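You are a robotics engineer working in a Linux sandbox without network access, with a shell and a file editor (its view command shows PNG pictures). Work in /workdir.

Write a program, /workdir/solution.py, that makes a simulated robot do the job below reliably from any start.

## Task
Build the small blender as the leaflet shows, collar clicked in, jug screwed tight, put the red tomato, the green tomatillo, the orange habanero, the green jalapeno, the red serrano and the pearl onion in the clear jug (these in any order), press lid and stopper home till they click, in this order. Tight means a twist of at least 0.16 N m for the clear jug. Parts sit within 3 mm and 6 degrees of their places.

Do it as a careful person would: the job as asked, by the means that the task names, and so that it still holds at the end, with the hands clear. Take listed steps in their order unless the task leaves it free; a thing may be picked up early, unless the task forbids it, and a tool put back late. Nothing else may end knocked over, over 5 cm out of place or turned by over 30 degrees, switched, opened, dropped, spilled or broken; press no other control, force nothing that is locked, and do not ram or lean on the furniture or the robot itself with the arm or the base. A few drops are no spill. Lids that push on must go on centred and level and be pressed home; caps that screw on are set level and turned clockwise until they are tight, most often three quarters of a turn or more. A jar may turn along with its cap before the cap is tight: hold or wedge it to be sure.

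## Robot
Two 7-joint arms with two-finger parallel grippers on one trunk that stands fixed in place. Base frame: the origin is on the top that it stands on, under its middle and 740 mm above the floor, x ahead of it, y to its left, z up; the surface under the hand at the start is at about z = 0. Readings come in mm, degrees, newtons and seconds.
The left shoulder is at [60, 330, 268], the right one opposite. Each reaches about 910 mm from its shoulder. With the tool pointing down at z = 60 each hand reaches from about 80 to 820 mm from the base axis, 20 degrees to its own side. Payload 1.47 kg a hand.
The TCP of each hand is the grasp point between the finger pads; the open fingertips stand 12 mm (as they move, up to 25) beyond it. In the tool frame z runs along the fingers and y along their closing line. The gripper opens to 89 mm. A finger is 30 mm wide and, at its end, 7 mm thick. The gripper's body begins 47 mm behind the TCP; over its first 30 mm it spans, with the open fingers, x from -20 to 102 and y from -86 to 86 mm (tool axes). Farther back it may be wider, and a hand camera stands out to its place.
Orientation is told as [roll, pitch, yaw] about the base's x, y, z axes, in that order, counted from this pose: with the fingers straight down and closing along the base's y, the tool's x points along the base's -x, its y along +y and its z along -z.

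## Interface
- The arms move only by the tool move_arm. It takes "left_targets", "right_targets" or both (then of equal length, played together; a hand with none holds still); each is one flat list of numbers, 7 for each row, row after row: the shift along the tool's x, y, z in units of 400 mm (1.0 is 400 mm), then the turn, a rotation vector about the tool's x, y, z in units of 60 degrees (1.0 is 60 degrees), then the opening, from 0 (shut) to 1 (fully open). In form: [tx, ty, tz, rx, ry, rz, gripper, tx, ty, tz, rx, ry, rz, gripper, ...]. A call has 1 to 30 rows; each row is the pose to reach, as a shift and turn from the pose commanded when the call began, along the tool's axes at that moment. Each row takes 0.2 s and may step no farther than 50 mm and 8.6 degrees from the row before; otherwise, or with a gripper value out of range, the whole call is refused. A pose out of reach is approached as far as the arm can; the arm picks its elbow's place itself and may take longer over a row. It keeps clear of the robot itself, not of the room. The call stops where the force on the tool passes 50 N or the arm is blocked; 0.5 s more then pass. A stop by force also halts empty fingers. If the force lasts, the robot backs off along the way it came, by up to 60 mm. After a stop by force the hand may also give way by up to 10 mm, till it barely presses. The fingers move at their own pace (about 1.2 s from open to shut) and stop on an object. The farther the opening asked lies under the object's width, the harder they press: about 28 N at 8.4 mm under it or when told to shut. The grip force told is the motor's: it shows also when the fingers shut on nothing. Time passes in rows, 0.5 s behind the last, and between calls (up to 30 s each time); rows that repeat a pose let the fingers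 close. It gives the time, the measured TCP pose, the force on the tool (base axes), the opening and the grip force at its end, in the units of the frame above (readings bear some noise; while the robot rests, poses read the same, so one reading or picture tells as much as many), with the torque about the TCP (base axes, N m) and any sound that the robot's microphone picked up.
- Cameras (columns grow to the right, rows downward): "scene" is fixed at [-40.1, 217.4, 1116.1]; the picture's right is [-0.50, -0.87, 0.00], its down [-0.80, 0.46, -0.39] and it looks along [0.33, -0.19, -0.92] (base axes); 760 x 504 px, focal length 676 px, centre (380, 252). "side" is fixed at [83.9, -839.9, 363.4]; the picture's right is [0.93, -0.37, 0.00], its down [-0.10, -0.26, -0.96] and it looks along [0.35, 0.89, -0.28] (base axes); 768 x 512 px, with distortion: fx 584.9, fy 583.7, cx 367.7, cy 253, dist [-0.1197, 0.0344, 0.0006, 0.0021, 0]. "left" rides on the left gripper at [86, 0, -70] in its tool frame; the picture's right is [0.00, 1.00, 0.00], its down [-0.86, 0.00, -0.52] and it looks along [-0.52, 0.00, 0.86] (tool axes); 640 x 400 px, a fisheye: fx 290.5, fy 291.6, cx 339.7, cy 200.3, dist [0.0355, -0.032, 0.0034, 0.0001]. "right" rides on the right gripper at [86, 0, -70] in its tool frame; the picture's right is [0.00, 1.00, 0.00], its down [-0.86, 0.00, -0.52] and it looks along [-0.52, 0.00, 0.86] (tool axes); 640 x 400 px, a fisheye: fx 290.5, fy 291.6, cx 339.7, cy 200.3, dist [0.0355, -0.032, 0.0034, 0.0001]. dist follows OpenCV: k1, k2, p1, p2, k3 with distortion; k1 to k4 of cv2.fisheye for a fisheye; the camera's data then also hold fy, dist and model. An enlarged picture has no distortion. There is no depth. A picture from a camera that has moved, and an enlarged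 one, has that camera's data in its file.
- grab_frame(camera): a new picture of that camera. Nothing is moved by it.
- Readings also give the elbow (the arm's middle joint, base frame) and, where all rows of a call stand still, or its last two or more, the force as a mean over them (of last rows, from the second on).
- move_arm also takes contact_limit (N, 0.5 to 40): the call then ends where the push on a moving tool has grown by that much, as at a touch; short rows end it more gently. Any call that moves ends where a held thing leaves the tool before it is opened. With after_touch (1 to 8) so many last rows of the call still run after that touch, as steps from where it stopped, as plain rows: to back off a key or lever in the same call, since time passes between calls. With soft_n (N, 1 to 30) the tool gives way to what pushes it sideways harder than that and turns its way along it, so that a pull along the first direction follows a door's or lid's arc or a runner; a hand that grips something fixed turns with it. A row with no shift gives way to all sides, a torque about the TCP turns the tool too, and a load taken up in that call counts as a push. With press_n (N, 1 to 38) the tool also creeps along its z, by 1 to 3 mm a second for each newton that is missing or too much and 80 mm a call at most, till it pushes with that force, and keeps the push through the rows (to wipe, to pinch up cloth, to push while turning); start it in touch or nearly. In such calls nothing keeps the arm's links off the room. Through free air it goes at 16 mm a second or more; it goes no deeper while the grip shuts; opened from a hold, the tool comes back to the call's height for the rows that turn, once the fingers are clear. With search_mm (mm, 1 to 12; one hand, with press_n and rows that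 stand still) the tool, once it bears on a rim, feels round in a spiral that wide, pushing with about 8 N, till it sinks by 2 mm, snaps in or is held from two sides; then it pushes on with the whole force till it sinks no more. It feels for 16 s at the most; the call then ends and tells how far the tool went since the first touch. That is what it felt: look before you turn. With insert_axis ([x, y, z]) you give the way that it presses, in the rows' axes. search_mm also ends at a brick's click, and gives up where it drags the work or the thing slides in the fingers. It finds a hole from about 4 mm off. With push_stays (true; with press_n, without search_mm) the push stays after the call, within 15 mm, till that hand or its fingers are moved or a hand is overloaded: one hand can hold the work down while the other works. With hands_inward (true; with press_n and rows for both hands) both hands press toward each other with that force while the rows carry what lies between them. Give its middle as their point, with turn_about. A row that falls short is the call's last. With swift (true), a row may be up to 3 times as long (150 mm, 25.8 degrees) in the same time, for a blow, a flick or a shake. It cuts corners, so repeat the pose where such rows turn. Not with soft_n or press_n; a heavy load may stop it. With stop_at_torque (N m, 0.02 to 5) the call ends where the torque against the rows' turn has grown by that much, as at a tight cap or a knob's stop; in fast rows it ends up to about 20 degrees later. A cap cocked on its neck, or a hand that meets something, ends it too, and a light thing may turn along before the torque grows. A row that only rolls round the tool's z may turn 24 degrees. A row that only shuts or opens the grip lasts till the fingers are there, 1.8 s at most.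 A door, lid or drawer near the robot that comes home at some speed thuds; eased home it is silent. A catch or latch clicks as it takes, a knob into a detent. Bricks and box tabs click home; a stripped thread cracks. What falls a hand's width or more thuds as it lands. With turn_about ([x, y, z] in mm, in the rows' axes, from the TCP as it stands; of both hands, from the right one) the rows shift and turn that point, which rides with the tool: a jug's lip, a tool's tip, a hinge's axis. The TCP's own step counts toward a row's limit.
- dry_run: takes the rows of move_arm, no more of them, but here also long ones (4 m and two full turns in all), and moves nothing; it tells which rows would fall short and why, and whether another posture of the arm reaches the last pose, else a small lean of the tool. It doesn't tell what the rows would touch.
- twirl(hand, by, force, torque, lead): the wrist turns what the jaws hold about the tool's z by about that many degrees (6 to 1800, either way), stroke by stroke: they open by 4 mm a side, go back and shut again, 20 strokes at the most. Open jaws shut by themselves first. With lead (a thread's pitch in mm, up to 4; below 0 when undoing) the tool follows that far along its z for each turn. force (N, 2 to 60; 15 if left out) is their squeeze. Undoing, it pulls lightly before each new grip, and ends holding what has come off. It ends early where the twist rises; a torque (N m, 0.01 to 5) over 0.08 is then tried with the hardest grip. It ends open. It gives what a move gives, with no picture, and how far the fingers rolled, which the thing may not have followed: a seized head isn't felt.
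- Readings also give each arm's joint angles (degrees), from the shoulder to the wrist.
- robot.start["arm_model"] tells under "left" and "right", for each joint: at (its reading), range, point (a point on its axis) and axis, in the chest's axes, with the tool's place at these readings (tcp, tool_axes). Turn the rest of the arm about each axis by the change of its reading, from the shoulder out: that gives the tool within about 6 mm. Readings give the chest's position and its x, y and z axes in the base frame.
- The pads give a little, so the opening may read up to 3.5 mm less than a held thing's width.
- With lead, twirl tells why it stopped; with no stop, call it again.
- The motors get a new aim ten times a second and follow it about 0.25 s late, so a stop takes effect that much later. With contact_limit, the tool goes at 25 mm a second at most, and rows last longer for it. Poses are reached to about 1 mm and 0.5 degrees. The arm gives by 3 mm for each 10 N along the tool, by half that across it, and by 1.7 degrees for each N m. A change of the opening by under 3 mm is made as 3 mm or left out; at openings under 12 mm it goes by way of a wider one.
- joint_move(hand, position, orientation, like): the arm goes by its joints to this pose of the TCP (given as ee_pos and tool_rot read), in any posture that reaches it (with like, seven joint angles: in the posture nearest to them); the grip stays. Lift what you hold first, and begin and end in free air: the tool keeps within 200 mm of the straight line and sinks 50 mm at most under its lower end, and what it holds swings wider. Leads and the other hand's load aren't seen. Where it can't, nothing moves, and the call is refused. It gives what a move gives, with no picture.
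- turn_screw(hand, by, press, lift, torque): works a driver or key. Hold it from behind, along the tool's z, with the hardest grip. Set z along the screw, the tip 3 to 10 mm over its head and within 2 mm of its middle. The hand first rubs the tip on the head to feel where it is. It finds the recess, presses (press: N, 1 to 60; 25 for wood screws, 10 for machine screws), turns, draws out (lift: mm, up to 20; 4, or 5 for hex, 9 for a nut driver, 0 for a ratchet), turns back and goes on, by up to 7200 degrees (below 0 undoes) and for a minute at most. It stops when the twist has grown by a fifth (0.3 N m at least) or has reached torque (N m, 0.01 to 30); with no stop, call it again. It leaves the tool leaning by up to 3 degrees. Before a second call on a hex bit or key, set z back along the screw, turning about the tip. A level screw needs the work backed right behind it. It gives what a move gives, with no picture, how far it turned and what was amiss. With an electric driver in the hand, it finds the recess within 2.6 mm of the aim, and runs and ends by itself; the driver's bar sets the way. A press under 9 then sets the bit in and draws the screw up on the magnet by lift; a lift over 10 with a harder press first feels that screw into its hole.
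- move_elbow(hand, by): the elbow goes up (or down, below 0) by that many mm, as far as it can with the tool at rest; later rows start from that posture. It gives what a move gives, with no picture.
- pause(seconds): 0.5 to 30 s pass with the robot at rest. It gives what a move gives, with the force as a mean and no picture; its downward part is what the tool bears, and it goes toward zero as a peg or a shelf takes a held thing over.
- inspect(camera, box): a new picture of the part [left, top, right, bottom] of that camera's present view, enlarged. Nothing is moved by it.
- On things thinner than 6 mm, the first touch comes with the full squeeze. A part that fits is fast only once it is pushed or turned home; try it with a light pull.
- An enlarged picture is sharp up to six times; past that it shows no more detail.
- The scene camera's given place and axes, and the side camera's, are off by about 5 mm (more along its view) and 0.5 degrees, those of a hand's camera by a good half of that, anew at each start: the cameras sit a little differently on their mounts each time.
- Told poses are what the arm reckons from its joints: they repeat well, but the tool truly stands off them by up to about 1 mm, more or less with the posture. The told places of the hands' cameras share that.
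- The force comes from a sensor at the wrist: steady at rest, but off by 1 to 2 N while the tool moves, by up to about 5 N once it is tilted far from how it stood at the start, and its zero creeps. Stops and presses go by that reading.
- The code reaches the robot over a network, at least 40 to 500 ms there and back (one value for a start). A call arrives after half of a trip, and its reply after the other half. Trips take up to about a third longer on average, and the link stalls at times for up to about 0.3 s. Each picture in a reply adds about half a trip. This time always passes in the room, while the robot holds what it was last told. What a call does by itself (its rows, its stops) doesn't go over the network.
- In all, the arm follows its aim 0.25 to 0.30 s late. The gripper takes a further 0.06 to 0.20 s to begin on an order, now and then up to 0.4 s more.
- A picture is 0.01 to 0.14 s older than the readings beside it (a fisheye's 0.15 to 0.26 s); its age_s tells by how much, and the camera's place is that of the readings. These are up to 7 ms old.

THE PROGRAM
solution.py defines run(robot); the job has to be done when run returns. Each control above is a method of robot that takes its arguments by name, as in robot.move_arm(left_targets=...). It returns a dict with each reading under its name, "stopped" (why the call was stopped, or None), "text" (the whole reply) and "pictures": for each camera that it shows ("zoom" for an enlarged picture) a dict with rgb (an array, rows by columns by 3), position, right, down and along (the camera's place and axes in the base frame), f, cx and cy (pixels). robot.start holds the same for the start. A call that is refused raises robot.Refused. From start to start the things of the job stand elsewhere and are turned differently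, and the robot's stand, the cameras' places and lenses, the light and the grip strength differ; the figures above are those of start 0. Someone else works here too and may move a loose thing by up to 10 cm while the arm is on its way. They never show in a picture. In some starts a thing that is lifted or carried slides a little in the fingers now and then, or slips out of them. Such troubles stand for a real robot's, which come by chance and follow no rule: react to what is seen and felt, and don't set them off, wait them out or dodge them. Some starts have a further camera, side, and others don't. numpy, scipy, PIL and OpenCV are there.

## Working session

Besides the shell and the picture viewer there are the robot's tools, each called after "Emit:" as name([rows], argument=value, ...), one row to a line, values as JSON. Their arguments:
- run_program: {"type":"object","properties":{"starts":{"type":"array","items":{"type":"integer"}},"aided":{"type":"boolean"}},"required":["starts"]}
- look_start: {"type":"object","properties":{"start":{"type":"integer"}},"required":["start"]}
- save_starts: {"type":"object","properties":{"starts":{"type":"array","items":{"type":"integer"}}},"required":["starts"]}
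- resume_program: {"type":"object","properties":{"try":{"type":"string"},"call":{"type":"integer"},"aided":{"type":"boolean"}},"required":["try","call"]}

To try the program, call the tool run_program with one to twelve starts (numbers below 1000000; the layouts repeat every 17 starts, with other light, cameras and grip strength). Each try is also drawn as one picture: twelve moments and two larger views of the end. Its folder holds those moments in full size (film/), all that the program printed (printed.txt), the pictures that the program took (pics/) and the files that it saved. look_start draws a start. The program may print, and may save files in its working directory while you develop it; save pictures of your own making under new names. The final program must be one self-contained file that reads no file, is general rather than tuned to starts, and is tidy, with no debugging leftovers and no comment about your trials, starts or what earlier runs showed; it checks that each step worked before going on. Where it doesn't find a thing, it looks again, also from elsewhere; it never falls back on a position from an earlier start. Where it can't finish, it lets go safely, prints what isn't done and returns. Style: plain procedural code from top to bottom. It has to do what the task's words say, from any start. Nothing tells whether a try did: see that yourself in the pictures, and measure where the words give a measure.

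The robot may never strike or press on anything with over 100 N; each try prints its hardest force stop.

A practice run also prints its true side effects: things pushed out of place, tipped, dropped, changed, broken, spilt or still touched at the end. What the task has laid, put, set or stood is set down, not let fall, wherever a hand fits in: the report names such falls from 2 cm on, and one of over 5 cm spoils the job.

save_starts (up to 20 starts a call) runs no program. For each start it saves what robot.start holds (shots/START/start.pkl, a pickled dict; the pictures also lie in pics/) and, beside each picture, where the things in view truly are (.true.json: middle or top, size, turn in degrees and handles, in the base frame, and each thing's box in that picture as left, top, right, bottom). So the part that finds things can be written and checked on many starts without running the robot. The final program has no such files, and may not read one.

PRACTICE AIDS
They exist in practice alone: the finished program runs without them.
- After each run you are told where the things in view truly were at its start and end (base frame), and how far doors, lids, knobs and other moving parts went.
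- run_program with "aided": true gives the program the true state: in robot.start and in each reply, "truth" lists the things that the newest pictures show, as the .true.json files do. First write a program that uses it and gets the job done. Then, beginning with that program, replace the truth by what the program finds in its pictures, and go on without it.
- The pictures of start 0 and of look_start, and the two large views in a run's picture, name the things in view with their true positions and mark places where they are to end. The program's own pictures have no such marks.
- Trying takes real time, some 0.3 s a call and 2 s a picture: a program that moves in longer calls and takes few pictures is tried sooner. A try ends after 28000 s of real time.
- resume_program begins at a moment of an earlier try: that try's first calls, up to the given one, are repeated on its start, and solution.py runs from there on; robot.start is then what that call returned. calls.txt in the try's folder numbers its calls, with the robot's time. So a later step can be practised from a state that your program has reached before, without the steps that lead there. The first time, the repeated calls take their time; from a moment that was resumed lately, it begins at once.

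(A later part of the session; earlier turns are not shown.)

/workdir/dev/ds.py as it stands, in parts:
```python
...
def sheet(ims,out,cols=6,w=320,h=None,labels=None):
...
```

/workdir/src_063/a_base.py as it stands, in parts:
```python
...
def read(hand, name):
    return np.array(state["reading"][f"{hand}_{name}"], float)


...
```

Emit:
run_program(starts=[254,264,265,267,268,269,270,271,272,273,274,275])

```text
start 254: the program ran to its end; ended at 1113 s after 778 calls; force stops 0; side effects: none; picture: runs/063_start254/film.png
truly, at the start (base frame, mm): teal motor unit middle [290.0, -216.0, 52.0], turned -160.0 degrees; steel rotor middle [454.0, -45.0, 27.0], turned -24.0 degrees; red gasket middle [288.0, 30.0, 18.0], turned -90.0 degrees; black jug collar middle [204.0, 12.0, 14.0], turned 177.0 degrees; clear jug middle [438.0, 185.0, 44.0], turned 8.0 degrees; red tomato middle [204.0, -438.0, 26.0], turned 115.0 degrees; mini jug top [410.0, 225.0, 50.0], turned 8.0 degrees; green tomatillo middle [185.0, -507.0, 23.0], turned 115.0 degrees; orange habanero middle [271.0, -456.0, 23.0], turned 115.0 degrees; green jalapeno middle [349.0, -476.0, 16.0], turned 173.0 degrees; red serrano middle [331.0, -545.0, 14.0], turned 154.0 degrees; pearl onion middle [253.0, -524.0, 24.0], turned 75.0 degrees; teal jug lid middle [191.0, -623.0, 22.0], turned -105.0 degrees; black lid stopper middle [321.0, -638.0, 20.0], turned -105.0 degrees; yellow prep board middle [370.0, 45.0, 10.0], turned -90.0 degrees; blender leaflet middle [620.0, -258.0, 133.0], turned -88.0 degrees
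truly, at the end (base frame, mm): teal motor unit middle [291.0, -216.0, 52.0], turned -163.0 degrees; steel rotor middle [292.0, -221.0, 105.0], turned -51.0 degrees; red gasket middle [293.0, -219.0, 102.0], turned -52.0 degrees; black jug collar middle [292.0, -220.0, 102.0], turned -165.0 degrees; clear jug middle [297.0, -198.0, 179.0], turned 78.0 degrees; red tomato middle [284.0, -211.0, 139.0], turned -146.0 degrees; mini jug top [292.0, -220.0, 136.0], turned 78.0 degrees; green tomatillo middle [303.0, -239.0, 148.0], turned -148.0 degrees; orange habanero middle [316.0, -211.0, 154.0], turned 80.0 degrees; green jalapeno middle [279.0, -231.0, 159.0], turned -142.0 degrees; red serrano middle [298.0, -218.0, 179.0], turned -152.0 degrees; pearl onion middle [269.0, -206.0, 170.0], turned 176.0 degrees; teal jug lid middle [292.0, -220.0, 260.0], turned 35.0 degrees; black lid stopper middle [292.0, -220.0, 276.0], turned -40.0 degrees; grey prep board middle [268.0, -567.0, 4.0], turned -105.0 degrees; striped tortilla cloth middle [330.0, 308.0, 18.0], its own corners [[436.0, 272.0, 4.0], [384.0, 352.0, 7.0], [282.0, 281.0, 8.0], [367.0, 304.0, 22.0]], 19% lying open
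truly, parts that move: window handle turns from 0 (shut) to 90 (open) degrees: 0 at the start, 0 to 0 on the way, 0 at the end
The blender is built, filled and closed.

start 264: the program ran to its end; ended at 975 s after 749 calls; force stops 0; side effects: none; picture: runs/063_start264/film.png
truly, at the start (base frame, mm): teal motor unit middle [302.0, -227.0, 52.0], turned -120.0 degrees; steel rotor middle [401.0, 39.0, 27.0], turned -14.0 degrees; red gasket middle [273.0, 50.0, 18.0], turned -88.0 degrees; black jug collar middle [275.0, -27.0, 18.0], turned -88.0 degrees; clear jug middle [352.0, 157.0, 44.0], turned -1.0 degrees; red tomato middle [426.0, -612.0, 26.0], turned 0.0 degrees; mini jug top [331.0, 201.0, 50.0], turned -1.0 degrees; green tomatillo middle [371.0, -565.0, 23.0], turned 0.0 degrees; orange habanero middle [382.0, -665.0, 23.0], turned 0.0 degrees; green jalapeno middle [331.0, -727.0, 16.0], turned 58.0 degrees; red serrano middle [275.0, -683.0, 14.0], turned 39.0 degrees; pearl onion middle [327.0, -620.0, 24.0], turned -40.0 degrees; teal jug lid middle [263.0, -522.0, 22.0], turned 140.0 degrees; black lid stopper middle [195.0, -635.0, 20.0], turned 140.0 degrees; yellow prep board middle [355.0, 67.0, 10.0], turned -88.0 degrees; blender leaflet middle [605.0, -240.0, 133.0], turned -91.0 degrees
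truly, at the end (base frame, mm): teal motor unit middle [299.0, -228.0, 52.0], turned -123.0 degrees; steel rotor middle [303.0, -230.0, 105.0], turned -47.0 degrees; red gasket middle [302.0, -230.0, 101.0], turned -99.0 degrees; black jug collar middle [302.0, -230.0, 102.0], turned -125.0 degrees; clear jug middle [297.0, -208.0, 179.0], turned 103.0 degrees; red tomato middle [313.0, -221.0, 140.0], turned 13.0 degrees; mini jug top [302.0, -230.0, 136.0], turned 103.0 degrees; green tomatillo middle [286.0, -244.0, 146.0], turned -47.0 degrees; orange habanero middle [330.0, -227.0, 168.0], turned 99.0 degrees; green jalapeno middle [311.0, -248.0, 131.0], turned 159.0 degrees; red serrano middle [312.0, -257.0, 159.0], turned 18.0 degrees; pearl onion middle [299.0, -228.0, 174.0], turned 23.0 degrees; teal jug lid middle [302.0, -230.0, 260.0], turned 141.0 degrees; black lid stopper middle [302.0, -230.0, 276.0], turned -129.0 degrees; grey prep board middle [282.0, -617.0, 4.0], turned 140.0 degrees; striped tortilla cloth middle [330.0, 308.0, 18.0], its own corners [[436.0, 272.0, 4.0], [384.0, 352.0, 7.0], [282.0, 281.0, 8.0], [367.0, 304.0, 22.0]], 19% lying open
truly, parts that move: window handle turns from 0 (shut) to 90 (open) degrees: 0 at the start, 0 to 0 on the way, 0 at the end
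The blender is built, filled and closed.

start 265: the program ran to its end; ended at 993 s after 768 calls; force stops 0; side effects: none; picture: runs/063_start265/film.png
truly, at the start (base frame, mm): teal motor unit middle [400.0, -191.0, 52.0], turned 171.0 degrees; steel rotor middle [419.0, 71.0, 27.0], turned 109.0 degrees; red gasket middle [275.0, 120.0, 18.0], turned -88.0 degrees; black jug collar middle [278.0, 43.0, 18.0], turned -88.0 degrees; clear jug middle [436.0, 217.0, 44.0], turned -83.0 degrees; red tomato middle [304.0, -624.0, 26.0], turned -143.0 degrees; mini jug top [476.0, 245.0, 50.0], turned -83.0 degrees; green tomatillo middle [376.0, -627.0, 23.0], turned -143.0 degrees; orange habanero middle [307.0, -554.0, 23.0], turned -143.0 degrees; green jalapeno middle [309.0, -474.0, 16.0], turned -84.0 degrees; red serrano middle [381.0, -476.0, 14.0], turned -104.0 degrees; pearl onion middle [377.0, -557.0, 24.0], turned 177.0 degrees; teal jug lid middle [488.0, -596.0, 22.0], turned -3.0 degrees; black lid stopper middle [474.0, -465.0, 20.0], turned -3.0 degrees; yellow prep board middle [356.0, 138.0, 10.0], turned -88.0 degrees; blender leaflet middle [614.0, -123.0, 133.0], turned -89.0 degrees
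truly, at the end (base frame, mm): teal motor unit middle [395.0, -189.0, 52.0], turned 160.0 degrees; steel rotor middle [394.0, -192.0, 105.0], turned 44.0 degrees; red gasket middle [394.0, -194.0, 102.0], turned 175.0 degrees; black jug collar middle [393.0, -193.0, 102.0], turned 158.0 degrees; clear jug middle [385.0, -173.0, 179.0], turned 113.0 degrees; red tomato middle [393.0, -180.0, 139.0], turned -87.0 degrees; mini jug top [393.0, -193.0, 136.0], turned 113.0 degrees; green tomatillo middle [396.0, -215.0, 148.0], turned -94.0 degrees; orange habanero middle [418.0, -195.0, 156.0], turned -115.0 degrees; green jalapeno middle [390.0, -165.0, 162.0], turned 13.0 degrees; red serrano middle [400.0, -184.0, 164.0], turned 56.0 degrees; pearl onion middle [366.0, -198.0, 157.0], turned -146.0 degrees; teal jug lid middle [393.0, -193.0, 260.0], turned 46.0 degrees; black lid stopper middle [393.0, -193.0, 276.0], turned 31.0 degrees; striped tortilla cloth middle [330.0, 408.0, 18.0], its own corners [[436.0, 372.0, 4.0], [385.0, 452.0, 7.0], [282.0, 381.0, 8.0], [368.0, 404.0, 22.0]], 19% lying open; grey prep board middle [416.0, -533.0, 4.0], turned -3.0 degrees
truly, parts that move: window sash turns from 0 (shut) to 80 (open) degrees: 0 at the start, 0 to 0 on the way, 0 at the end
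The blender is built, filled and closed.

start 267: the program ran to its end; ended at 1092 s after 426 calls; force stops 0; side effects: none; picture: runs/063_start267/film.png
truly, at the start (base frame, mm): teal motor unit middle [399.0, 74.0, 52.0], turned -54.0 degrees; steel rotor middle [248.0, 439.0, 27.0], turned 28.0 degrees; red gasket middle [274.0, 331.0, 18.0], turned -87.0 degrees; black jug collar middle [236.0, 241.0, 18.0], turned 31.0 degrees; clear jug middle [510.0, 398.0, 41.0], turned 15.0 degrees; red tomato middle [445.0, -402.0, 26.0], turned -36.0 degrees; mini jug top [479.0, 435.0, 50.0], turned 15.0 degrees; green tomatillo middle [427.0, -332.0, 23.0], turned -36.0 degrees; orange habanero middle [377.0, -419.0, 23.0], turned -36.0 degrees; green jalapeno middle [299.0, -440.0, 16.0], turned 22.0 degrees; red serrano middle [281.0, -371.0, 14.0], turned 3.0 degrees; pearl onion middle [359.0, -351.0, 24.0], turned -76.0 degrees; teal jug lid middle [366.0, -234.0, 22.0], turned 104.0 degrees; black lid stopper middle [244.0, -285.0, 20.0], turned 104.0 degrees; yellow prep board middle [355.0, 350.0, 10.0], turned -87.0 degrees; blender leaflet middle [624.0, 63.0, 133.0], turned -89.0 degrees
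truly, at the end (base frame, mm): teal motor unit middle [399.0, 74.0, 52.0], turned -54.0 degrees; steel rotor middle [248.0, 439.0, 27.0], turned 28.0 degrees; red gasket middle [274.0, 331.0, 18.0], turned -87.0 degrees; black jug collar middle [411.0, 75.0, 112.0], turned 105.0 degrees; clear jug middle [510.0, 398.0, 41.0], turned 15.0 degrees; red tomato middle [445.0, -402.0, 26.0], turned -36.0 degrees; mini jug top [479.0, 435.0, 50.0], turned 15.0 degrees; green tomatillo middle [427.0, -332.0, 23.0], turned -36.0 degrees; orange habanero middle [377.0, -419.0, 23.0], turned -36.0 degrees; green jalapeno middle [299.0, -440.0, 16.0], turned 22.0 degrees; red serrano middle [281.0, -371.0, 14.0], turned 3.0 degrees; pearl onion middle [359.0, -351.0, 24.0], turned -76.0 degrees; teal jug lid middle [366.0, -234.0, 22.0], turned 104.0 degrees; black lid stopper middle [244.0, -285.0, 20.0], turned 104.0 degrees; striped tortilla cloth middle [330.0, 608.0, 18.0], its own corners [[436.0, 572.0, 4.0], [385.0, 652.0, 7.0], [282.0, 581.0, 8.0], [368.0, 604.0, 22.0]], 19% lying open; yellow prep board middle [355.0, 350.0, 10.0], turned -87.0 degrees
truly, parts that move: window handle turns from 0 (shut) to 90 (open) degrees: 0 at the start, 0 to 0 on the way, 0 at the end
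The collar slipped out of the hand.
Stopped because the collar wasn't found. Not done: clicking the collar in, setting the rotor in, laying the gasket in, screwing the jug on, putting the tomato in, putting the tomatillo in, putting the onion in, putting the habanero in, putting the jalapeno in, putting the serrano in, pressing the lid home, pressing the stopper home.

start 268: the program ran to its end; ended at 1190 s after 807 calls; force stops 0; side effects: none; picture: runs/063_start268/film.png
truly, at the start (base frame, mm): teal motor unit middle [325.0, 36.0, 52.0], turned 104.0 degrees; steel rotor middle [478.0, 192.0, 27.0], turned -121.0 degrees; red gasket middle [288.0, 280.0, 18.0], turned -90.0 degrees; black jug collar middle [309.0, 410.0, 18.0], turned -37.0 degrees; clear jug middle [477.0, 414.0, 44.0], turned 129.0 degrees; red tomato middle [172.0, -241.0, 26.0], turned 151.0 degrees; mini jug top [457.0, 370.0, 50.0], turned 129.0 degrees; green tomatillo middle [198.0, -308.0, 23.0], turned 151.0 degrees; orange habanero middle [237.0, -216.0, 23.0], turned 151.0 degrees; green jalapeno middle [311.0, -186.0, 16.0], turned -151.0 degrees; red serrano middle [338.0, -252.0, 14.0], turned -170.0 degrees; pearl onion middle [263.0, -281.0, 24.0], turned 111.0 degrees; teal jug lid middle [272.0, -398.0, 22.0], turned -69.0 degrees; black lid stopper middle [386.0, -332.0, 20.0], turned -69.0 degrees; grey prep board middle [300.0, -306.0, 4.0], turned -69.0 degrees; yellow prep board middle [370.0, 295.0, 10.0], turned -90.0 degrees
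truly, at the end (base frame, mm): teal motor unit middle [324.0, 33.0, 52.0], turned 100.0 degrees; steel rotor middle [321.0, 33.0, 105.0], turned -142.0 degrees; red gasket middle [321.0, 31.0, 102.0], turned -144.0 degrees; black jug collar middle [320.0, 32.0, 102.0], turned -81.0 degrees; clear jug middle [306.0, 49.0, 179.0], turned 128.0 degrees; red tomato middle [314.0, 21.0, 140.0], turned 150.0 degrees; mini jug top [320.0, 32.0, 136.0], turned 128.0 degrees; green tomatillo middle [323.0, 55.0, 149.0], turned -160.0 degrees; orange habanero middle [330.0, 7.0, 164.0], turned -153.0 degrees; green jalapeno middle [297.0, 46.0, 145.0], turned -76.0 degrees; red serrano middle [306.0, 36.0, 159.0], turned -174.0 degrees; pearl onion middle [347.0, 29.0, 152.0], turned 89.0 degrees; teal jug lid middle [320.0, 32.0, 260.0], turned 4.0 degrees; black lid stopper middle [320.0, 32.0, 276.0], turned -10.0 degrees; striped tortilla cloth middle [330.0, 558.0, 18.0], its own corners [[436.0, 522.0, 4.0], [384.0, 602.0, 7.0], [282.0, 531.0, 8.0], [367.0, 554.0, 22.0]], 19% lying open
truly, parts that move: window sash turns from 0 (shut) to 80 (open) degrees: 0 at the start, 0 to 0 on the way, 0 at the end
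The blender is built, filled and closed.

start 269: the program ran to its end; ended at 1191 s after 828 calls; force stops 0; side effects: none; picture: runs/063_start269/film.png
truly, at the start (base frame, mm): teal motor unit middle [413.0, 60.0, 52.0], turned -78.0 degrees; steel rotor middle [366.0, 248.0, 28.0], turned -94.0 degrees; red gasket middle [289.0, 325.0, 18.0], turned -94.0 degrees; black jug collar middle [208.0, 241.0, 14.0], turned -144.0 degrees; clear jug middle [476.0, 392.0, 44.0], turned -66.0 degrees; red tomato middle [355.0, -380.0, 26.0], turned -75.0 degrees; mini jug top [507.0, 429.0, 50.0], turned -66.0 degrees; green tomatillo middle [385.0, -315.0, 23.0], turned -75.0 degrees; orange habanero middle [292.0, -351.0, 23.0], turned -75.0 degrees; green jalapeno middle [218.0, -318.0, 16.0], turned -17.0 degrees; red serrano middle [247.0, -253.0, 14.0], turned -36.0 degrees; pearl onion middle [321.0, -287.0, 24.0], turned -115.0 degrees; teal jug lid middle [399.0, -200.0, 22.0], turned 65.0 degrees; black lid stopper middle [273.0, -163.0, 20.0], turned 65.0 degrees; grey prep board middle [313.0, -242.0, 4.0], turned 65.0 degrees; blender leaflet middle [625.0, 80.0, 133.0], turned -90.0 degrees
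truly, at the end (base frame, mm): teal motor unit middle [414.0, 61.0, 52.0], turned -75.0 degrees; steel rotor middle [418.0, 64.0, 105.0], turned -132.0 degrees; red gasket middle [418.0, 61.0, 102.0], turned -145.0 degrees; black jug collar middle [418.0, 62.0, 102.0], turned 104.0 degrees; clear jug middle [414.0, 84.0, 179.0], turned 99.0 degrees; red tomato middle [424.0, 52.0, 139.0], turned 56.0 degrees; mini jug top [418.0, 62.0, 136.0], turned 99.0 degrees; green tomatillo middle [412.0, 85.0, 149.0], turned 12.0 degrees; orange habanero middle [440.0, 77.0, 158.0], turned -54.0 degrees; green jalapeno middle [424.0, 65.0, 173.0], turned 57.0 degrees; red serrano middle [404.0, 74.0, 174.0], turned -50.0 degrees; pearl onion middle [394.0, 57.0, 160.0], turned -7.0 degrees; teal jug lid middle [418.0, 62.0, 260.0], turned 70.0 degrees; black lid stopper middle [418.0, 62.0, 276.0], turned 48.0 degrees; striped tortilla cloth middle [330.0, 608.0, 18.0], its own corners [[436.0, 572.0, 4.0], [384.0, 652.0, 7.0], [282.0, 581.0, 8.0], [367.0, 604.0, 22.0]], 19% lying open; yellow prep board middle [372.0, 334.0, 10.0], turned -94.0 degrees
truly, parts that move: window handle turns from 0 (shut) to 90 (open) degrees: 0 at the start, 0 to 0 on the way, 0 at the end
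The lid slipped out of the hand.
The blender is built, filled and closed.

start 270: the program ran to its end; ended at 990 s after 746 calls; force stops 0; side effects: none; picture: runs/063_start270/film.png
truly, at the start (base frame, mm): teal motor unit middle [387.0, 184.0, 52.0], turned -179.0 degrees; steel rotor middle [242.0, 513.0, 27.0], turned 164.0 degrees; red gasket middle [288.0, 430.0, 18.0], turned -90.0 degrees; black jug collar middle [253.0, 343.0, 18.0], turned 9.0 degrees; clear jug middle [411.0, 392.0, 45.0], turned -92.0 degrees; red tomato middle [153.0, -132.0, 26.0], turned -168.0 degrees; mini jug top [455.0, 412.0, 50.0], turned -92.0 degrees; green tomatillo middle [217.0, -165.0, 23.0], turned -168.0 degrees; orange habanero middle [185.0, -70.0, 23.0], turned -168.0 degrees; green jalapeno middle [221.0, 2.0, 16.0], turned -109.0 degrees; red serrano middle [286.0, -30.0, 14.0], turned -129.0 degrees; pearl onion middle [248.0, -102.0, 24.0], turned 152.0 degrees; teal jug lid middle [332.0, -184.0, 22.0], turned -28.0 degrees; black lid stopper middle [374.0, -59.0, 20.0], turned -28.0 degrees; striped tortilla cloth middle [330.0, 708.0, 18.0], its own corners [[436.0, 672.0, 4.0], [384.0, 752.0, 7.0], [282.0, 681.0, 8.0], [367.0, 704.0, 22.0]], 19% lying open; grey prep board middle [293.0, -96.0, 4.0], turned -28.0 degrees
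truly, at the end (base frame, mm): teal motor unit middle [388.0, 185.0, 52.0], turned 178.0 degrees; steel rotor middle [389.0, 181.0, 105.0], turned 102.0 degrees; red gasket middle [388.0, 182.0, 101.0], turned 175.0 degrees; black jug collar middle [388.0, 181.0, 102.0], turned -3.0 degrees; clear jug middle [366.0, 176.0, 179.0], turned -166.0 degrees; red tomato middle [382.0, 192.0, 139.0], turned -134.0 degrees; mini jug top [388.0, 181.0, 136.0], turned -166.0 degrees; green tomatillo middle [400.0, 163.0, 146.0], turned -136.0 degrees; orange habanero middle [410.0, 190.0, 159.0], turned -106.0 degrees; green jalapeno middle [376.0, 196.0, 165.0], turned -29.0 degrees; red serrano middle [386.0, 171.0, 171.0], turned -33.0 degrees; pearl onion middle [366.0, 164.0, 155.0], turned -168.0 degrees; teal jug lid middle [387.0, 181.0, 260.0], turned 0.0 degrees; black lid stopper middle [387.0, 181.0, 276.0], turned -11.0 degrees; yellow prep board middle [370.0, 445.0, 10.0], turned -90.0 degrees; striped tortilla cloth middle [330.0, 708.0, 18.0], its own corners [[436.0, 672.0, 4.0], [384.0, 752.0, 7.0], [282.0, 681.0, 8.0], [367.0, 704.0, 22.0]], 19% lying open
truly, parts that move: window sash turns from 0 (shut) to 80 (open) degrees: 0 at the start, 0 to 0 on the way, 0 at the end
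The blender is built, filled and closed.

start 271: the program ran to its end; ended at 1415 s after 989 calls; force stops 0; side effects: none; picture: runs/063_start271/film.png
truly, at the start (base frame, mm): teal motor unit middle [290.0, -217.0, 52.0], turned -160.0 degrees; steel rotor middle [454.0, -45.0, 27.0], turned -24.0 degrees; red gasket middle [288.0, 30.0, 18.0], turned -90.0 degrees; black jug collar middle [204.0, 12.0, 14.0], turned 177.0 degrees; clear jug middle [438.0, 185.0, 44.0], turned 8.0 degrees; red tomato middle [203.0, -438.0, 26.0], turned 115.0 degrees; mini jug top [410.0, 225.0, 50.0], turned 8.0 degrees; green tomatillo middle [185.0, -508.0, 23.0], turned 115.0 degrees; orange habanero middle [271.0, -456.0, 23.0], turned 115.0 degrees; green jalapeno middle [348.0, -476.0, 16.0], turned 173.0 degrees; red serrano middle [331.0, -546.0, 14.0], turned 154.0 degrees; pearl onion middle [253.0, -524.0, 24.0], turned 75.0 degrees; teal jug lid middle [190.0, -624.0, 22.0], turned -105.0 degrees; black lid stopper middle [321.0, -639.0, 20.0], turned -105.0 degrees; yellow prep board middle [370.0, 45.0, 10.0], turned -90.0 degrees; blender leaflet middle [620.0, -259.0, 133.0], turned -88.0 degrees
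truly, at the end (base frame, mm): teal motor unit middle [290.0, -217.0, 52.0], turned -162.0 degrees; steel rotor middle [291.0, -221.0, 105.0], turned 138.0 degrees; red gasket middle [292.0, -219.0, 102.0], turned -57.0 degrees; black jug collar middle [291.0, -221.0, 102.0], turned 19.0 degrees; clear jug middle [295.0, -199.0, 179.0], turned 79.0 degrees; red tomato middle [288.0, -234.0, 140.0], turned -172.0 degrees; mini jug top [291.0, -221.0, 136.0], turned 79.0 degrees; green tomatillo middle [298.0, -200.0, 145.0], turned 167.0 degrees; orange habanero middle [266.0, -228.0, 165.0], turned 60.0 degrees; green jalapeno middle [279.0, -252.0, 164.0], turned -37.0 degrees; red serrano middle [276.0, -202.0, 135.0], turned 132.0 degrees; pearl onion middle [294.0, -222.0, 172.0], turned 175.0 degrees; teal jug lid middle [291.0, -221.0, 260.0], turned -89.0 degrees; black lid stopper middle [291.0, -221.0, 276.0], turned -9.0 degrees; grey prep board middle [269.0, -568.0, 4.0], turned -105.0 degrees; striped tortilla cloth middle [330.0, 308.0, 18.0], its own corners [[436.0, 272.0, 4.0], [385.0, 352.0, 7.0], [282.0, 281.0, 8.0], [368.0, 304.0, 22.0]], 19% lying open
The collar slipped out of the hand.
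The rotor slipped out of the hand.
The blender is built, filled and closed.

start 272: the program ran to its end; ended at 1080 s after 785 calls; force stops 0; side effects: none; picture: runs/063_start272/film.png
truly, at the start (base frame, mm): teal motor unit middle [314.0, 85.0, 52.0], turned -72.0 degrees; steel rotor middle [447.0, 267.0, 27.0], turned 71.0 degrees; red gasket middle [288.0, 330.0, 18.0], turned -90.0 degrees; black jug collar middle [202.0, 312.0, 14.0], turned 176.0 degrees; clear jug middle [426.0, 470.0, 44.0], turned 42.0 degrees; red tomato middle [246.0, -355.0, 26.0], turned -122.0 degrees; mini jug top [381.0, 487.0, 50.0], turned 42.0 degrees; green tomatillo middle [314.0, -333.0, 23.0], turned -122.0 degrees; orange habanero middle [225.0, -289.0, 23.0], turned -123.0 degrees; green jalapeno middle [199.0, -212.0, 16.0], turned -64.0 degrees; red serrano middle [267.0, -189.0, 14.0], turned -83.0 degrees; pearl onion middle [292.0, -267.0, 24.0], turned -162.0 degrees; teal jug lid middle [409.0, -266.0, 22.0], turned 18.0 degrees; black lid stopper middle [350.0, -148.0, 20.0], turned 18.0 degrees; yellow prep board middle [370.0, 345.0, 10.0], turned -90.0 degrees; blender leaflet middle [620.0, 103.0, 133.0], turned -88.0 degrees
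truly, at the end (base frame, mm): teal motor unit middle [314.0, 85.0, 52.0], turned -75.0 degrees; steel rotor middle [317.0, 87.0, 105.0], turned 54.0 degrees; red gasket middle [317.0, 85.0, 102.0], turned -142.0 degrees; black jug collar middle [317.0, 86.0, 102.0], turned 105.0 degrees; clear jug middle [302.0, 102.0, 179.0], turned 134.0 degrees; red tomato middle [309.0, 78.0, 139.0], turned -46.0 degrees; mini jug top [317.0, 86.0, 136.0], turned 134.0 degrees; green tomatillo middle [334.0, 101.0, 147.0], turned -27.0 degrees; orange habanero middle [305.0, 105.0, 159.0], turned -124.0 degrees; green jalapeno middle [319.0, 88.0, 169.0], turned -127.0 degrees; red serrano middle [288.0, 78.0, 158.0], turned -79.0 degrees; pearl onion middle [337.0, 70.0, 162.0], turned -146.0 degrees; teal jug lid middle [317.0, 86.0, 260.0], turned 96.0 degrees; black lid stopper middle [317.0, 86.0, 276.0], turned 39.0 degrees; striped tortilla cloth middle [330.0, 608.0, 18.0], its own corners [[436.0, 572.0, 4.0], [384.0, 652.0, 7.0], [282.0, 581.0, 8.0], [367.0, 604.0, 22.0]], 19% lying open; yellow prep board middle [370.0, 345.0, 10.0], turned -90.0 degrees
truly, parts that move: window handle turns from 0 (shut) to 90 (open) degrees: 0 at the start, 0 to 0 on the way, 0 at the end
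The blender is built, filled and closed.

start 273: the program ran to its end; ended at 2307 s after 1379 calls; force stops 0; side effects: none; picture: runs/063_start273/film.png
truly, at the start (base frame, mm): teal motor unit middle [402.0, -177.0, 52.0], turned 10.0 degrees; steel rotor middle [468.0, 57.0, 27.0], turned 179.0 degrees; red gasket middle [295.0, 72.0, 18.0], turned -89.0 degrees; black jug collar middle [203.0, 32.0, 10.0], turned -56.0 degrees; clear jug middle [456.0, 194.0, 44.0], turned -78.0 degrees; red tomato middle [264.0, -424.0, 26.0], turned 103.0 degrees; mini jug top [494.0, 225.0, 50.0], turned -78.0 degrees; green tomatillo middle [232.0, -489.0, 23.0], turned 103.0 degrees; orange habanero middle [326.0, -456.0, 23.0], turned 103.0 degrees; green jalapeno middle [398.0, -491.0, 16.0], turned 161.0 degrees; red serrano middle [367.0, -555.0, 14.0], turned 142.0 degrees; pearl onion middle [295.0, -519.0, 24.0], turned 63.0 degrees; teal jug lid middle [214.0, -603.0, 22.0], turned -117.0 degrees; black lid stopper middle [339.0, -644.0, 20.0], turned -117.0 degrees; yellow prep board middle [376.0, 88.0, 10.0], turned -89.0 degrees; grey prep board middle [301.0, -564.0, 4.0], turned -117.0 degrees
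truly, at the end (base frame, mm): teal motor unit middle [354.0, -140.0, 52.0], turned 5.0 degrees; steel rotor middle [354.0, -135.0, 105.0], turned 170.0 degrees; red gasket middle [354.0, -137.0, 102.0], turned 179.0 degrees; black jug collar middle [354.0, -137.0, 102.0], turned 5.0 degrees; clear jug middle [352.0, -115.0, 179.0], turned 95.0 degrees; red tomato middle [354.0, -149.0, 139.0], turned -167.0 degrees; mini jug top [354.0, -137.0, 136.0], turned 95.0 degrees; green tomatillo middle [362.0, -115.0, 147.0], turned 167.0 degrees; orange habanero middle [380.0, -138.0, 161.0], turned 117.0 degrees; green jalapeno middle [352.0, -138.0, 167.0], turned -126.0 degrees; red serrano middle [360.0, -167.0, 153.0], turned -167.0 degrees; pearl onion middle [331.0, -126.0, 157.0], turned -94.0 degrees; teal jug lid middle [354.0, -137.0, 260.0], turned -31.0 degrees; black lid stopper middle [728.0, -383.0, 19.0], turned 93.0 degrees; grey prep board middle [302.0, -564.0, 4.0], turned -117.0 degrees; striped tortilla cloth middle [330.0, 358.0, 18.0], its own corners [[436.0, 322.0, 4.0], [385.0, 402.0, 7.0], [282.0, 331.0, 8.0], [368.0, 354.0, 22.0]], 19% lying open
truly, parts that move: window handle turns from 0 (shut) to 90 (open) degrees: 0 at the start, 0 to 0 on the way, 0 at the end
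The collar slipped out of the hand.
The stopper slipped out of the hand.
Stopped because the stopper wasn't found. Not done: pressing the stopper home.

start 274: the program ran to its end; ended at 1305 s after 873 calls; force stops 0; side effects: none; picture: runs/063_start274/film.png
truly, at the start (base frame, mm): teal motor unit middle [319.0, -125.0, 52.0], turned -70.0 degrees; steel rotor middle [382.0, 153.0, 27.0], turned -86.0 degrees; red gasket middle [224.0, 132.0, 18.0], turned -90.0 degrees; black jug collar middle [417.0, 61.0, 18.0], turned 84.0 degrees; clear jug middle [230.0, 275.0, 43.0], turned 90.0 degrees; red tomato middle [203.0, -608.0, 26.0], turned -146.0 degrees; mini jug top [187.0, 254.0, 50.0], turned 90.0 degrees; green tomatillo middle [275.0, -615.0, 23.0], turned -146.0 degrees; orange habanero middle [210.0, -538.0, 23.0], turned -146.0 degrees; green jalapeno middle [217.0, -458.0, 16.0], turned -88.0 degrees; red serrano middle [289.0, -464.0, 14.0], turned -107.0 degrees; pearl onion middle [281.0, -545.0, 24.0], turned 174.0 degrees; teal jug lid middle [388.0, -590.0, 22.0], turned -6.0 degrees; black lid stopper middle [382.0, -459.0, 20.0], turned -6.0 degrees; blender leaflet middle [566.0, -129.0, 133.0], turned -91.0 degrees; yellow prep board middle [306.0, 147.0, 10.0], turned -90.0 degrees
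truly, at the end (base frame, mm): teal motor unit middle [317.0, -125.0, 52.0], turned -75.0 degrees; steel rotor middle [321.0, -125.0, 105.0], turned -126.0 degrees; red gasket middle [321.0, -125.0, 102.0], turned 171.0 degrees; black jug collar middle [320.0, -124.0, 102.0], turned 106.0 degrees; clear jug middle [335.0, -108.0, 179.0], turned 46.0 degrees; red tomato middle [312.0, -114.0, 139.0], turned -52.0 degrees; mini jug top [320.0, -124.0, 136.0], turned 46.0 degrees; green tomatillo middle [339.0, -136.0, 145.0], turned 98.0 degrees; orange habanero middle [339.0, -110.0, 163.0], turned -82.0 degrees; green jalapeno middle [302.0, -104.0, 160.0], turned 46.0 degrees; red serrano middle [311.0, -116.0, 165.0], turned 53.0 degrees; pearl onion middle [307.0, -146.0, 157.0], turned -74.0 degrees; teal jug lid middle [320.0, -124.0, 260.0], turned 58.0 degrees; black lid stopper middle [320.0, -124.0, 276.0], turned 44.0 degrees; grey prep board middle [320.0, -523.0, 4.0], turned -6.0 degrees; striped tortilla cloth middle [280.0, 408.0, 18.0], its own corners [[386.0, 372.0, 4.0], [335.0, 452.0, 7.0], [232.0, 381.0, 8.0], [318.0, 404.0, 22.0]], 19% lying open
The rotor slipped out of the hand.
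The gasket slipped out of the hand.
The gasket slipped out of the hand.
The blender is built, filled and closed.

start 275: the program ran to its end; ended at 1112 s after 765 calls; force stops 0; side effects: none; picture: runs/063_start275/film.png
truly, at the start (base frame, mm): teal motor unit middle [318.0, -246.0, 52.0], turned 13.0 degrees; steel rotor middle [378.0, -38.0, 28.0], turned -88.0 degrees; red gasket middle [294.0, 31.0, 18.0], turned -88.0 degrees; black jug collar middle [476.0, -44.0, 18.0], turned -79.0 degrees; clear jug middle [330.0, 157.0, 44.0], turned 159.0 degrees; red tomato middle [249.0, -745.0, 26.0], turned -94.0 degrees; mini jug top [334.0, 109.0, 50.0], turned 159.0 degrees; green tomatillo middle [299.0, -693.0, 23.0], turned -94.0 degrees; orange habanero middle [199.0, -696.0, 23.0], turned -95.0 degrees; green jalapeno middle [141.0, -641.0, 16.0], turned -36.0 degrees; red serrano middle [190.0, -589.0, 14.0], turned -55.0 degrees; pearl onion middle [248.0, -646.0, 24.0], turned -134.0 degrees; teal jug lid middle [351.0, -589.0, 22.0], turned 46.0 degrees; black lid stopper middle [244.0, -513.0, 20.0], turned 46.0 degrees; grey prep board middle [255.0, -601.0, 4.0], turned 46.0 degrees; yellow prep board middle [376.0, 48.0, 10.0], turned -88.0 degrees
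truly, at the end (base frame, mm): teal motor unit middle [315.0, -248.0, 52.0], turned 9.0 degrees; steel rotor middle [316.0, -245.0, 105.0], turned -92.0 degrees; red gasket middle [314.0, -244.0, 102.0], turned 131.0 degrees; black jug collar middle [315.0, -245.0, 102.0], turned -171.0 degrees; clear jug middle [322.0, -224.0, 179.0], turned 70.0 degrees; red tomato middle [324.0, -235.0, 139.0], turned 7.0 degrees; mini jug top [315.0, -245.0, 136.0], turned 70.0 degrees; green tomatillo middle [305.0, -267.0, 148.0], turned -33.0 degrees; orange habanero middle [336.0, -262.0, 155.0], turned 87.0 degrees; green jalapeno middle [320.0, -254.0, 169.0], turned 50.0 degrees; red serrano middle [311.0, -213.0, 155.0], turned 8.0 degrees; pearl onion middle [291.0, -236.0, 157.0], turned -83.0 degrees; teal jug lid middle [315.0, -245.0, 260.0], turned 89.0 degrees; black lid stopper middle [315.0, -245.0, 276.0], turned 134.0 degrees; grey prep board middle [256.0, -602.0, 4.0], turned 46.0 degrees; striped tortilla cloth middle [330.0, 308.0, 18.0], its own corners [[436.0, 272.0, 4.0], [384.0, 352.0, 7.0], [282.0, 281.0, 8.0], [367.0, 304.0, 22.0]], 19% lying open
truly, parts that move: window handle turns from 0 (shut) to 90 (open) degrees: 0 at the start, 0 to 0 on the way, 0 at the end
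The blender is built, filled and closed.
```

```bash
cd /workdir && md5sum solution.py && head -160 runs/063_start267/calls.txt | tail -75 | cut -c1-190; ls runs/063_start267/pics | grep png | head -40
```

```text
1a2e07b2a04519142371940a3972e551  solution.py
86 137.7 s move_arm
87 140.9 s joint_move
88 142.8 s move_arm
89 144.5 s move_arm
90 145.3 s move_arm
91 146.6 s move_arm
92 147.9 s move_arm
93 150.7 s joint_move
94 153.5 s joint_move
95 154.6 s move_arm
96 154.8 s inspect
97 164.0 s move_arm
98 165.3 s move_arm
99 168.2 s joint_move
100 171.8 s joint_move
101 173.7 s move_arm
102 173.8 s inspect
103 181.2 s move_arm
104 182.3 s move_arm
105 185.4 s joint_move
106 187.8 s joint_move
107 188.8 s move_arm
108 189.0 s inspect
109 190.4 s move_arm
110 192.7 s move_arm
111 195.8 s joint_move
112 199.0 s joint_move
113 200.1 s move_arm
114 200.2 s inspect
115 201.6 s move_arm
116 203.1 s move_arm
117 206.1 s joint_move
118 208.4 s joint_move
119 209.5 s move_arm
120 209.6 s inspect
121 227.9 s move_arm
122 229.9 s move_arm
123 232.1 s joint_move
124 233.1 s move_arm
125 233.3 s inspect
126 241.9 s move_arm
127 243.0 s move_arm
128 246.0 s joint_move
129 249.0 s joint_move
130 250.1 s move_arm
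131 250.2 s inspect
132 251.9 s joint_move
133 252.9 s move_arm
134 253.1 s inspect
135 256.2 s joint_move
136 257.3 s move_arm
137 257.4 s inspect
138 278.4 s move_arm
139 279.9 s move_arm
140 282.6 s joint_move
141 285.7 s joint_move
142 286.7 s move_arm
143 286.9 s inspect
144 294.5 s joint_move
145 295.5 s move_arm
146 295.6 s inspect
147 298.2 s joint_move
148 299.2 s move_arm
149 299.4 s inspect
150 301.9 s joint_move
151 303.0 s move_arm
152 303.1 s inspect
153 320.7 s move_arm
154 322.1 s move_arm
155 325.3 s joint_move
156 327.1 s move_arm
157 327.2 s grab_frame
158 328.8 s joint_move
159 329.8 s move_arm
160 330.0 s grab_frame
000_left.png
000_right.png
000_scene.png
000_side.png
008_left.png
012_left.png
016_left.png
021_right.png
024_right.png
028_right.png
033_zoom.png
042_zoom.png
046_zoom.png
050_zoom.png
062_zoom.png
065_zoom.png
069_zoom.png
077_zoom.png
081_zoom.png
091_zoom.png
118_zoom.png
126_zoom.png
133_zoom.png
140_zoom.png
147_zoom.png
153_zoom.png
160_zoom.png
163_zoom.png
167_zoom.png
174_zoom.png
178_zoom.png
181_zoom.png
184_zoom.png
190_left.png
193_left.png
196_left.png
201_right.png
204_right.png
207_right.png
211_zoom.png
```

View /workdir/runs/063_start267/film.png

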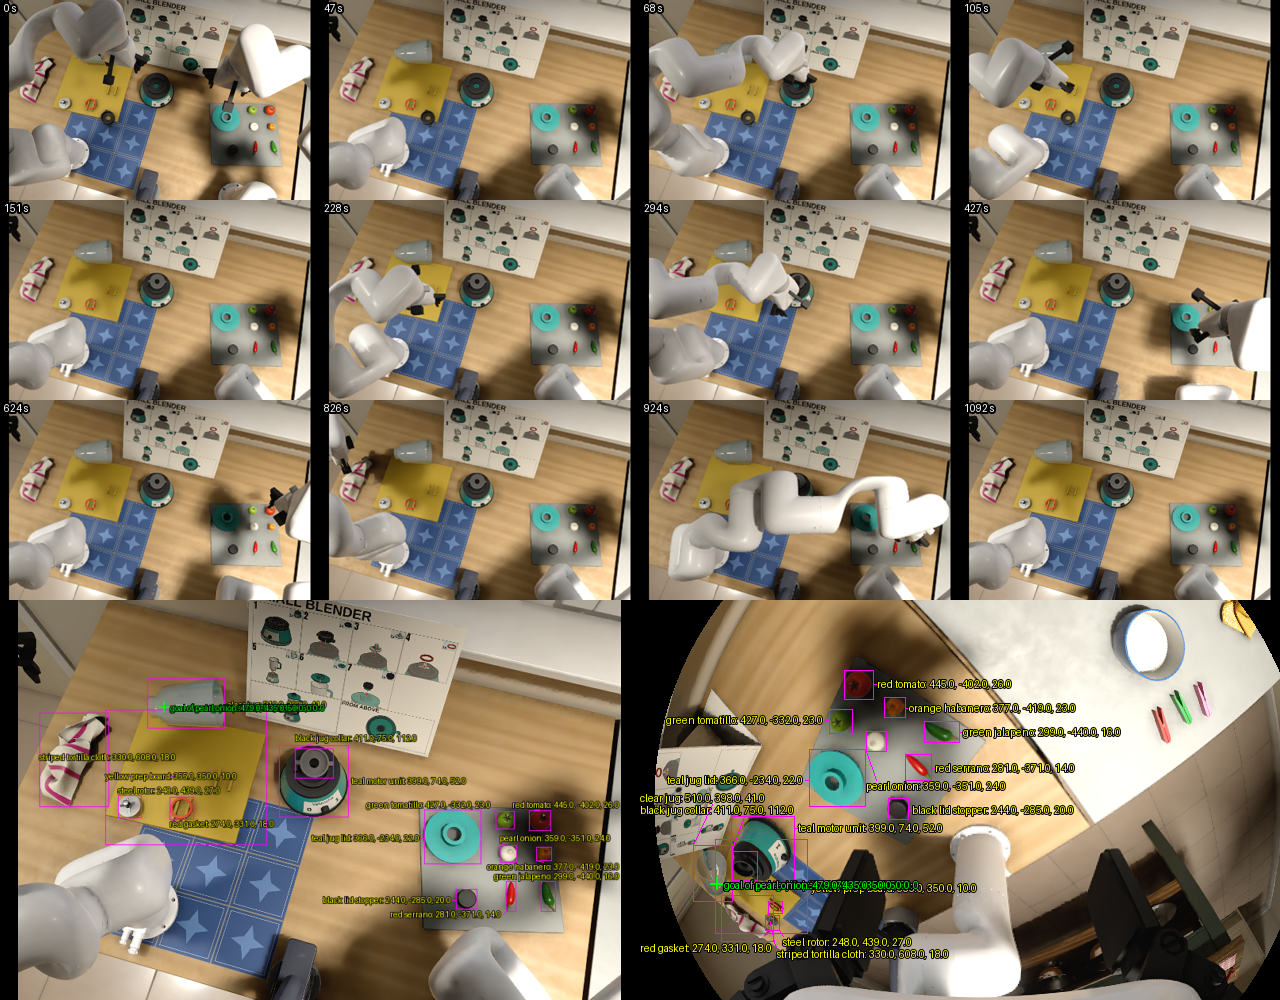

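View /workdir/runs/063_start273/film.png

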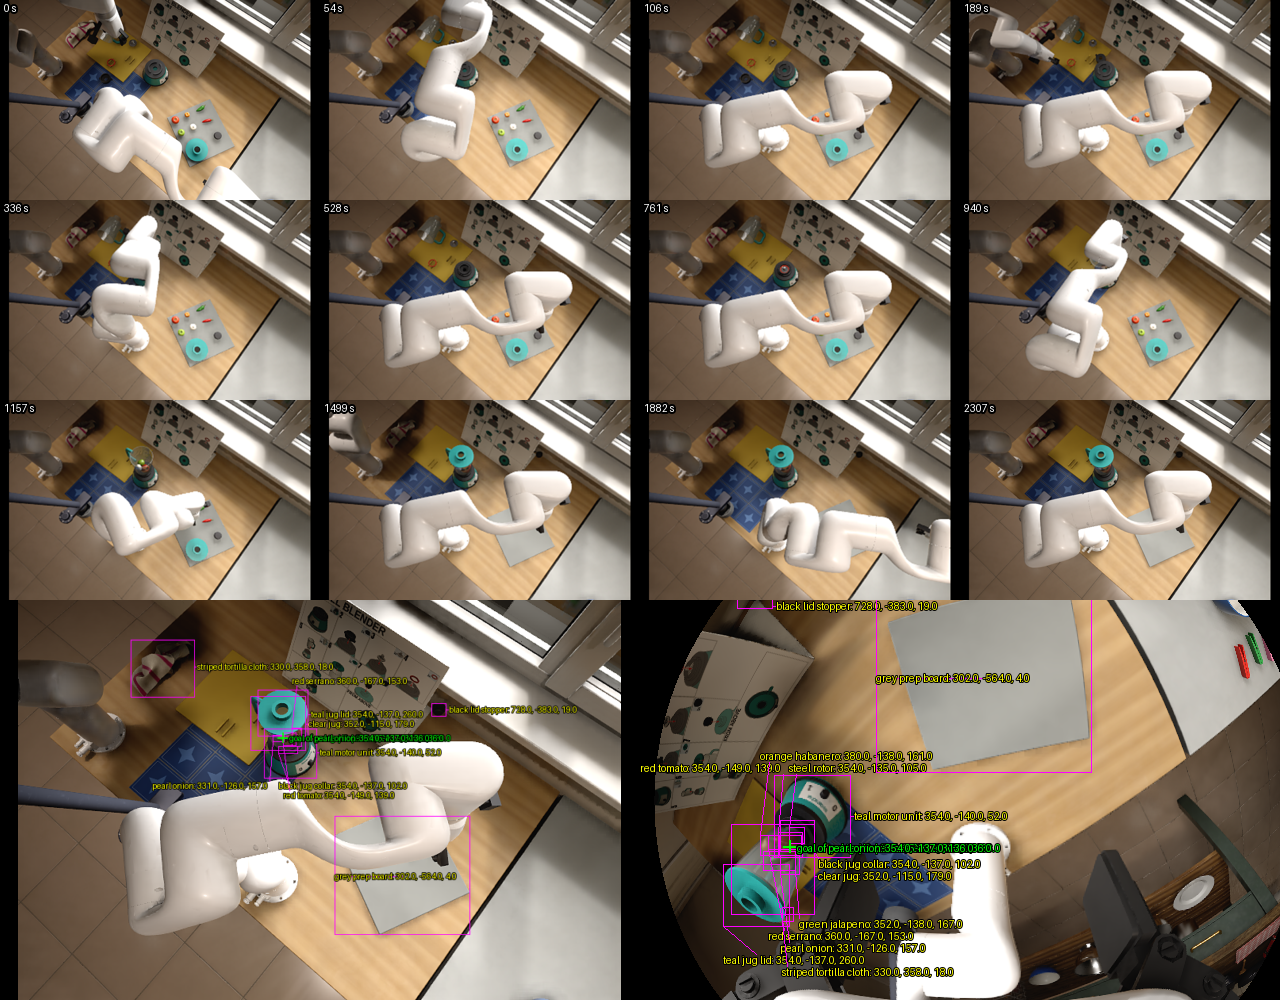

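```bash
cd /workdir && sed -n 66,96p runs/063_start267/calls.txt; cat > dev/t91.py <<'EOF'
exec(open('/workdir/dev/ds.py').read())
def rd(p): return cv2.imread(p)[...,::-1]
fs=sorted(glob.glob('runs/063_start267/pics/*.png'))
fs=[f for f in fs if int(f.split('/')[-1].split('_')[0])>=91][:20]
sheet([rd(f) for f in fs],'s267.png',cols=5,w=320,h=260,labels=[f.split('/')[-1] for f in fs])
fs=sorted(glob.glob('runs/063_start273/pics/*.png'),key=lambda f:int(f.split('/')[-1].split('_')[0]))
print(len(fs),[f.split('/')[-1][:-4] for f in fs[-110:]])
EOF
python3 dev/t91.py; cat dev/t81.py | head -40
```

```text
66 107.2 s move_arm
67 108.4 s move_arm
68 111.3 s joint_move
69 114.3 s joint_move
70 114.4 s dry_run
71 117.4 s move_arm
72 118.5 s move_arm
73 118.7 s inspect
74 120.4 s move_arm
75 122.1 s move_arm
76 123.1 s move_arm
77 124.2 s move_arm
78 125.3 s move_arm
79 126.3 s move_arm
80 127.4 s move_arm
81 129.2 s move_arm
82 131.1 s move_arm
83 133.3 s move_arm
84 135.2 s move_arm
85 136.5 s move_arm
86 137.7 s move_arm
87 140.9 s joint_move
88 142.8 s move_arm
89 144.5 s move_arm
90 145.3 s move_arm
91 146.6 s move_arm
92 147.9 s move_arm
93 150.7 s joint_move
94 153.5 s joint_move
95 154.6 s move_arm
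96 154.8 s inspect
194 ['883_zoom', '889_zoom', '916_zoom', '920_zoom', '930_zoom', '936_zoom', '964_zoom', '968_zoom', '978_zoom', '985_zoom', '1002_zoom', '1007_zoom', '1009_zoom', '1040_zoom', '1047_zoom', '1064_zoom', '1067_zoom', '1074_zoom', '1080_zoom', '1086_left', '1089_left', '1092_left', '1096_right', '1099_right', '1102_right', '1106_zoom', '1109_zoom', '1113_zoom', '1117_zoom', '1120_zoom', '1123_zoom', '1126_zoom', '1132_zoom', '1136_zoom', '1139_zoom', '1142_zoom', '1149_zoom', '1153_zoom', '1156_zoom', '1159_zoom', '1162_zoom', '1167_zoom', '1171_zoom', '1174_zoom', '1177_zoom', '1183_zoom', '1189_zoom', '1192_zoom', '1198_left', '1201_left', '1204_left', '1208_right', '1211_right', '1214_right', '1218_zoom', '1222_zoom', '1227_zoom', '1230_zoom', '1233_zoom', '1238_zoom', '1241_zoom', '1244_zoom', '1250_zoom', '1253_zoom', '1256_zoom', '1259_zoom', '1266_left', '1269_left', '1272_left', '1276_right', '1279_right', '1282_right', '1286_zoom', '1289_zoom', '1295_zoom', '1301_zoom', '1307_zoom', '1313_zoom', '1321_zoom', '1327_zoom', '1334_zoom', '1340_zoom', '1343_zoom', '1349_zoom', '1352_zoom', '1355_zoom', '1358_zoom', '1361_zoom', '1368_left', '1371_left', '1374_left', '1378_right', '1381_right', '1384_right', '1388_zoom', '1391_zoom', '1394_zoom', '1397_zoom', '1404_zoom', '1407_zoom', '1411_zoom', '1414_zoom', '1417_zoom', '1423_zoom', '1426_zoom', '1429_zoom', '1432_zoom', '1436_zoom', '1442_zoom', '1445_zoom']
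exec(open('/workdir/dev/ds.py').read())
import json,collections
CAM=state['lens']['right']['camera']
def picview(f):
    d=json.load(open(f)); cam=shift(d['position']); cam[:3,:3]=Rotation.from_matrix(np.transpose([d['right'],d['down'],d['along']])).as_matrix()
    return dict(d,hand='right',tool=cam@np.linalg.inv(CAM),camera=CAM,width=88.8,load=None,file=f.replace('.json','.png'))
def withrgb(v): return dict(v,rgb=np.ascontiguousarray(cv2.imread(v['file'])[...,::-1]))
LAY={k:{TN[t['name']]:np.array(t['centre']) for t in truth_file(k) if t['name'] in TN and 'centre' in t} for k in range(17)}
if __name__=='__main__':
    out=[]; seen=set()
    for r in sorted(glob.glob('/workdir/runs/*_start*'),reverse=True):
        no,s=int(r.split('/')[-1][:3]),int(r.split('start')[-1])
        if no<39 or s in seen: continue
        got=collections.Counter()
        for f in sorted(glob.glob(r+'/pics/*_zoom.json'),key=lambda f:int(f.split('/')[-1].split('_')[0])):
            v=picview(f)
            if not os.path.exists(v['file']): continue
            for n in VEGETABLES:
                if n not in LAY[s%17]: continue
                c=LAY[s%17][n]; p,a=np.array(v['position']),np.array(v['along'])
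                if np.linalg.norm(np.cross(c-p,a))<22:
                    far=np.linalg.norm(c-p)>330
                    if not got[n,far]: got[n,far]+=1; out.append(dict(v,name=n,far=far,start=s,c=c))
        if got: seen.add(s)
    print(len(out),len(seen),collections.Counter((v['name'],v['far']) for v in out))
    pickle.dump(out,open('/workdir/my/veg.pkl','wb'))
```

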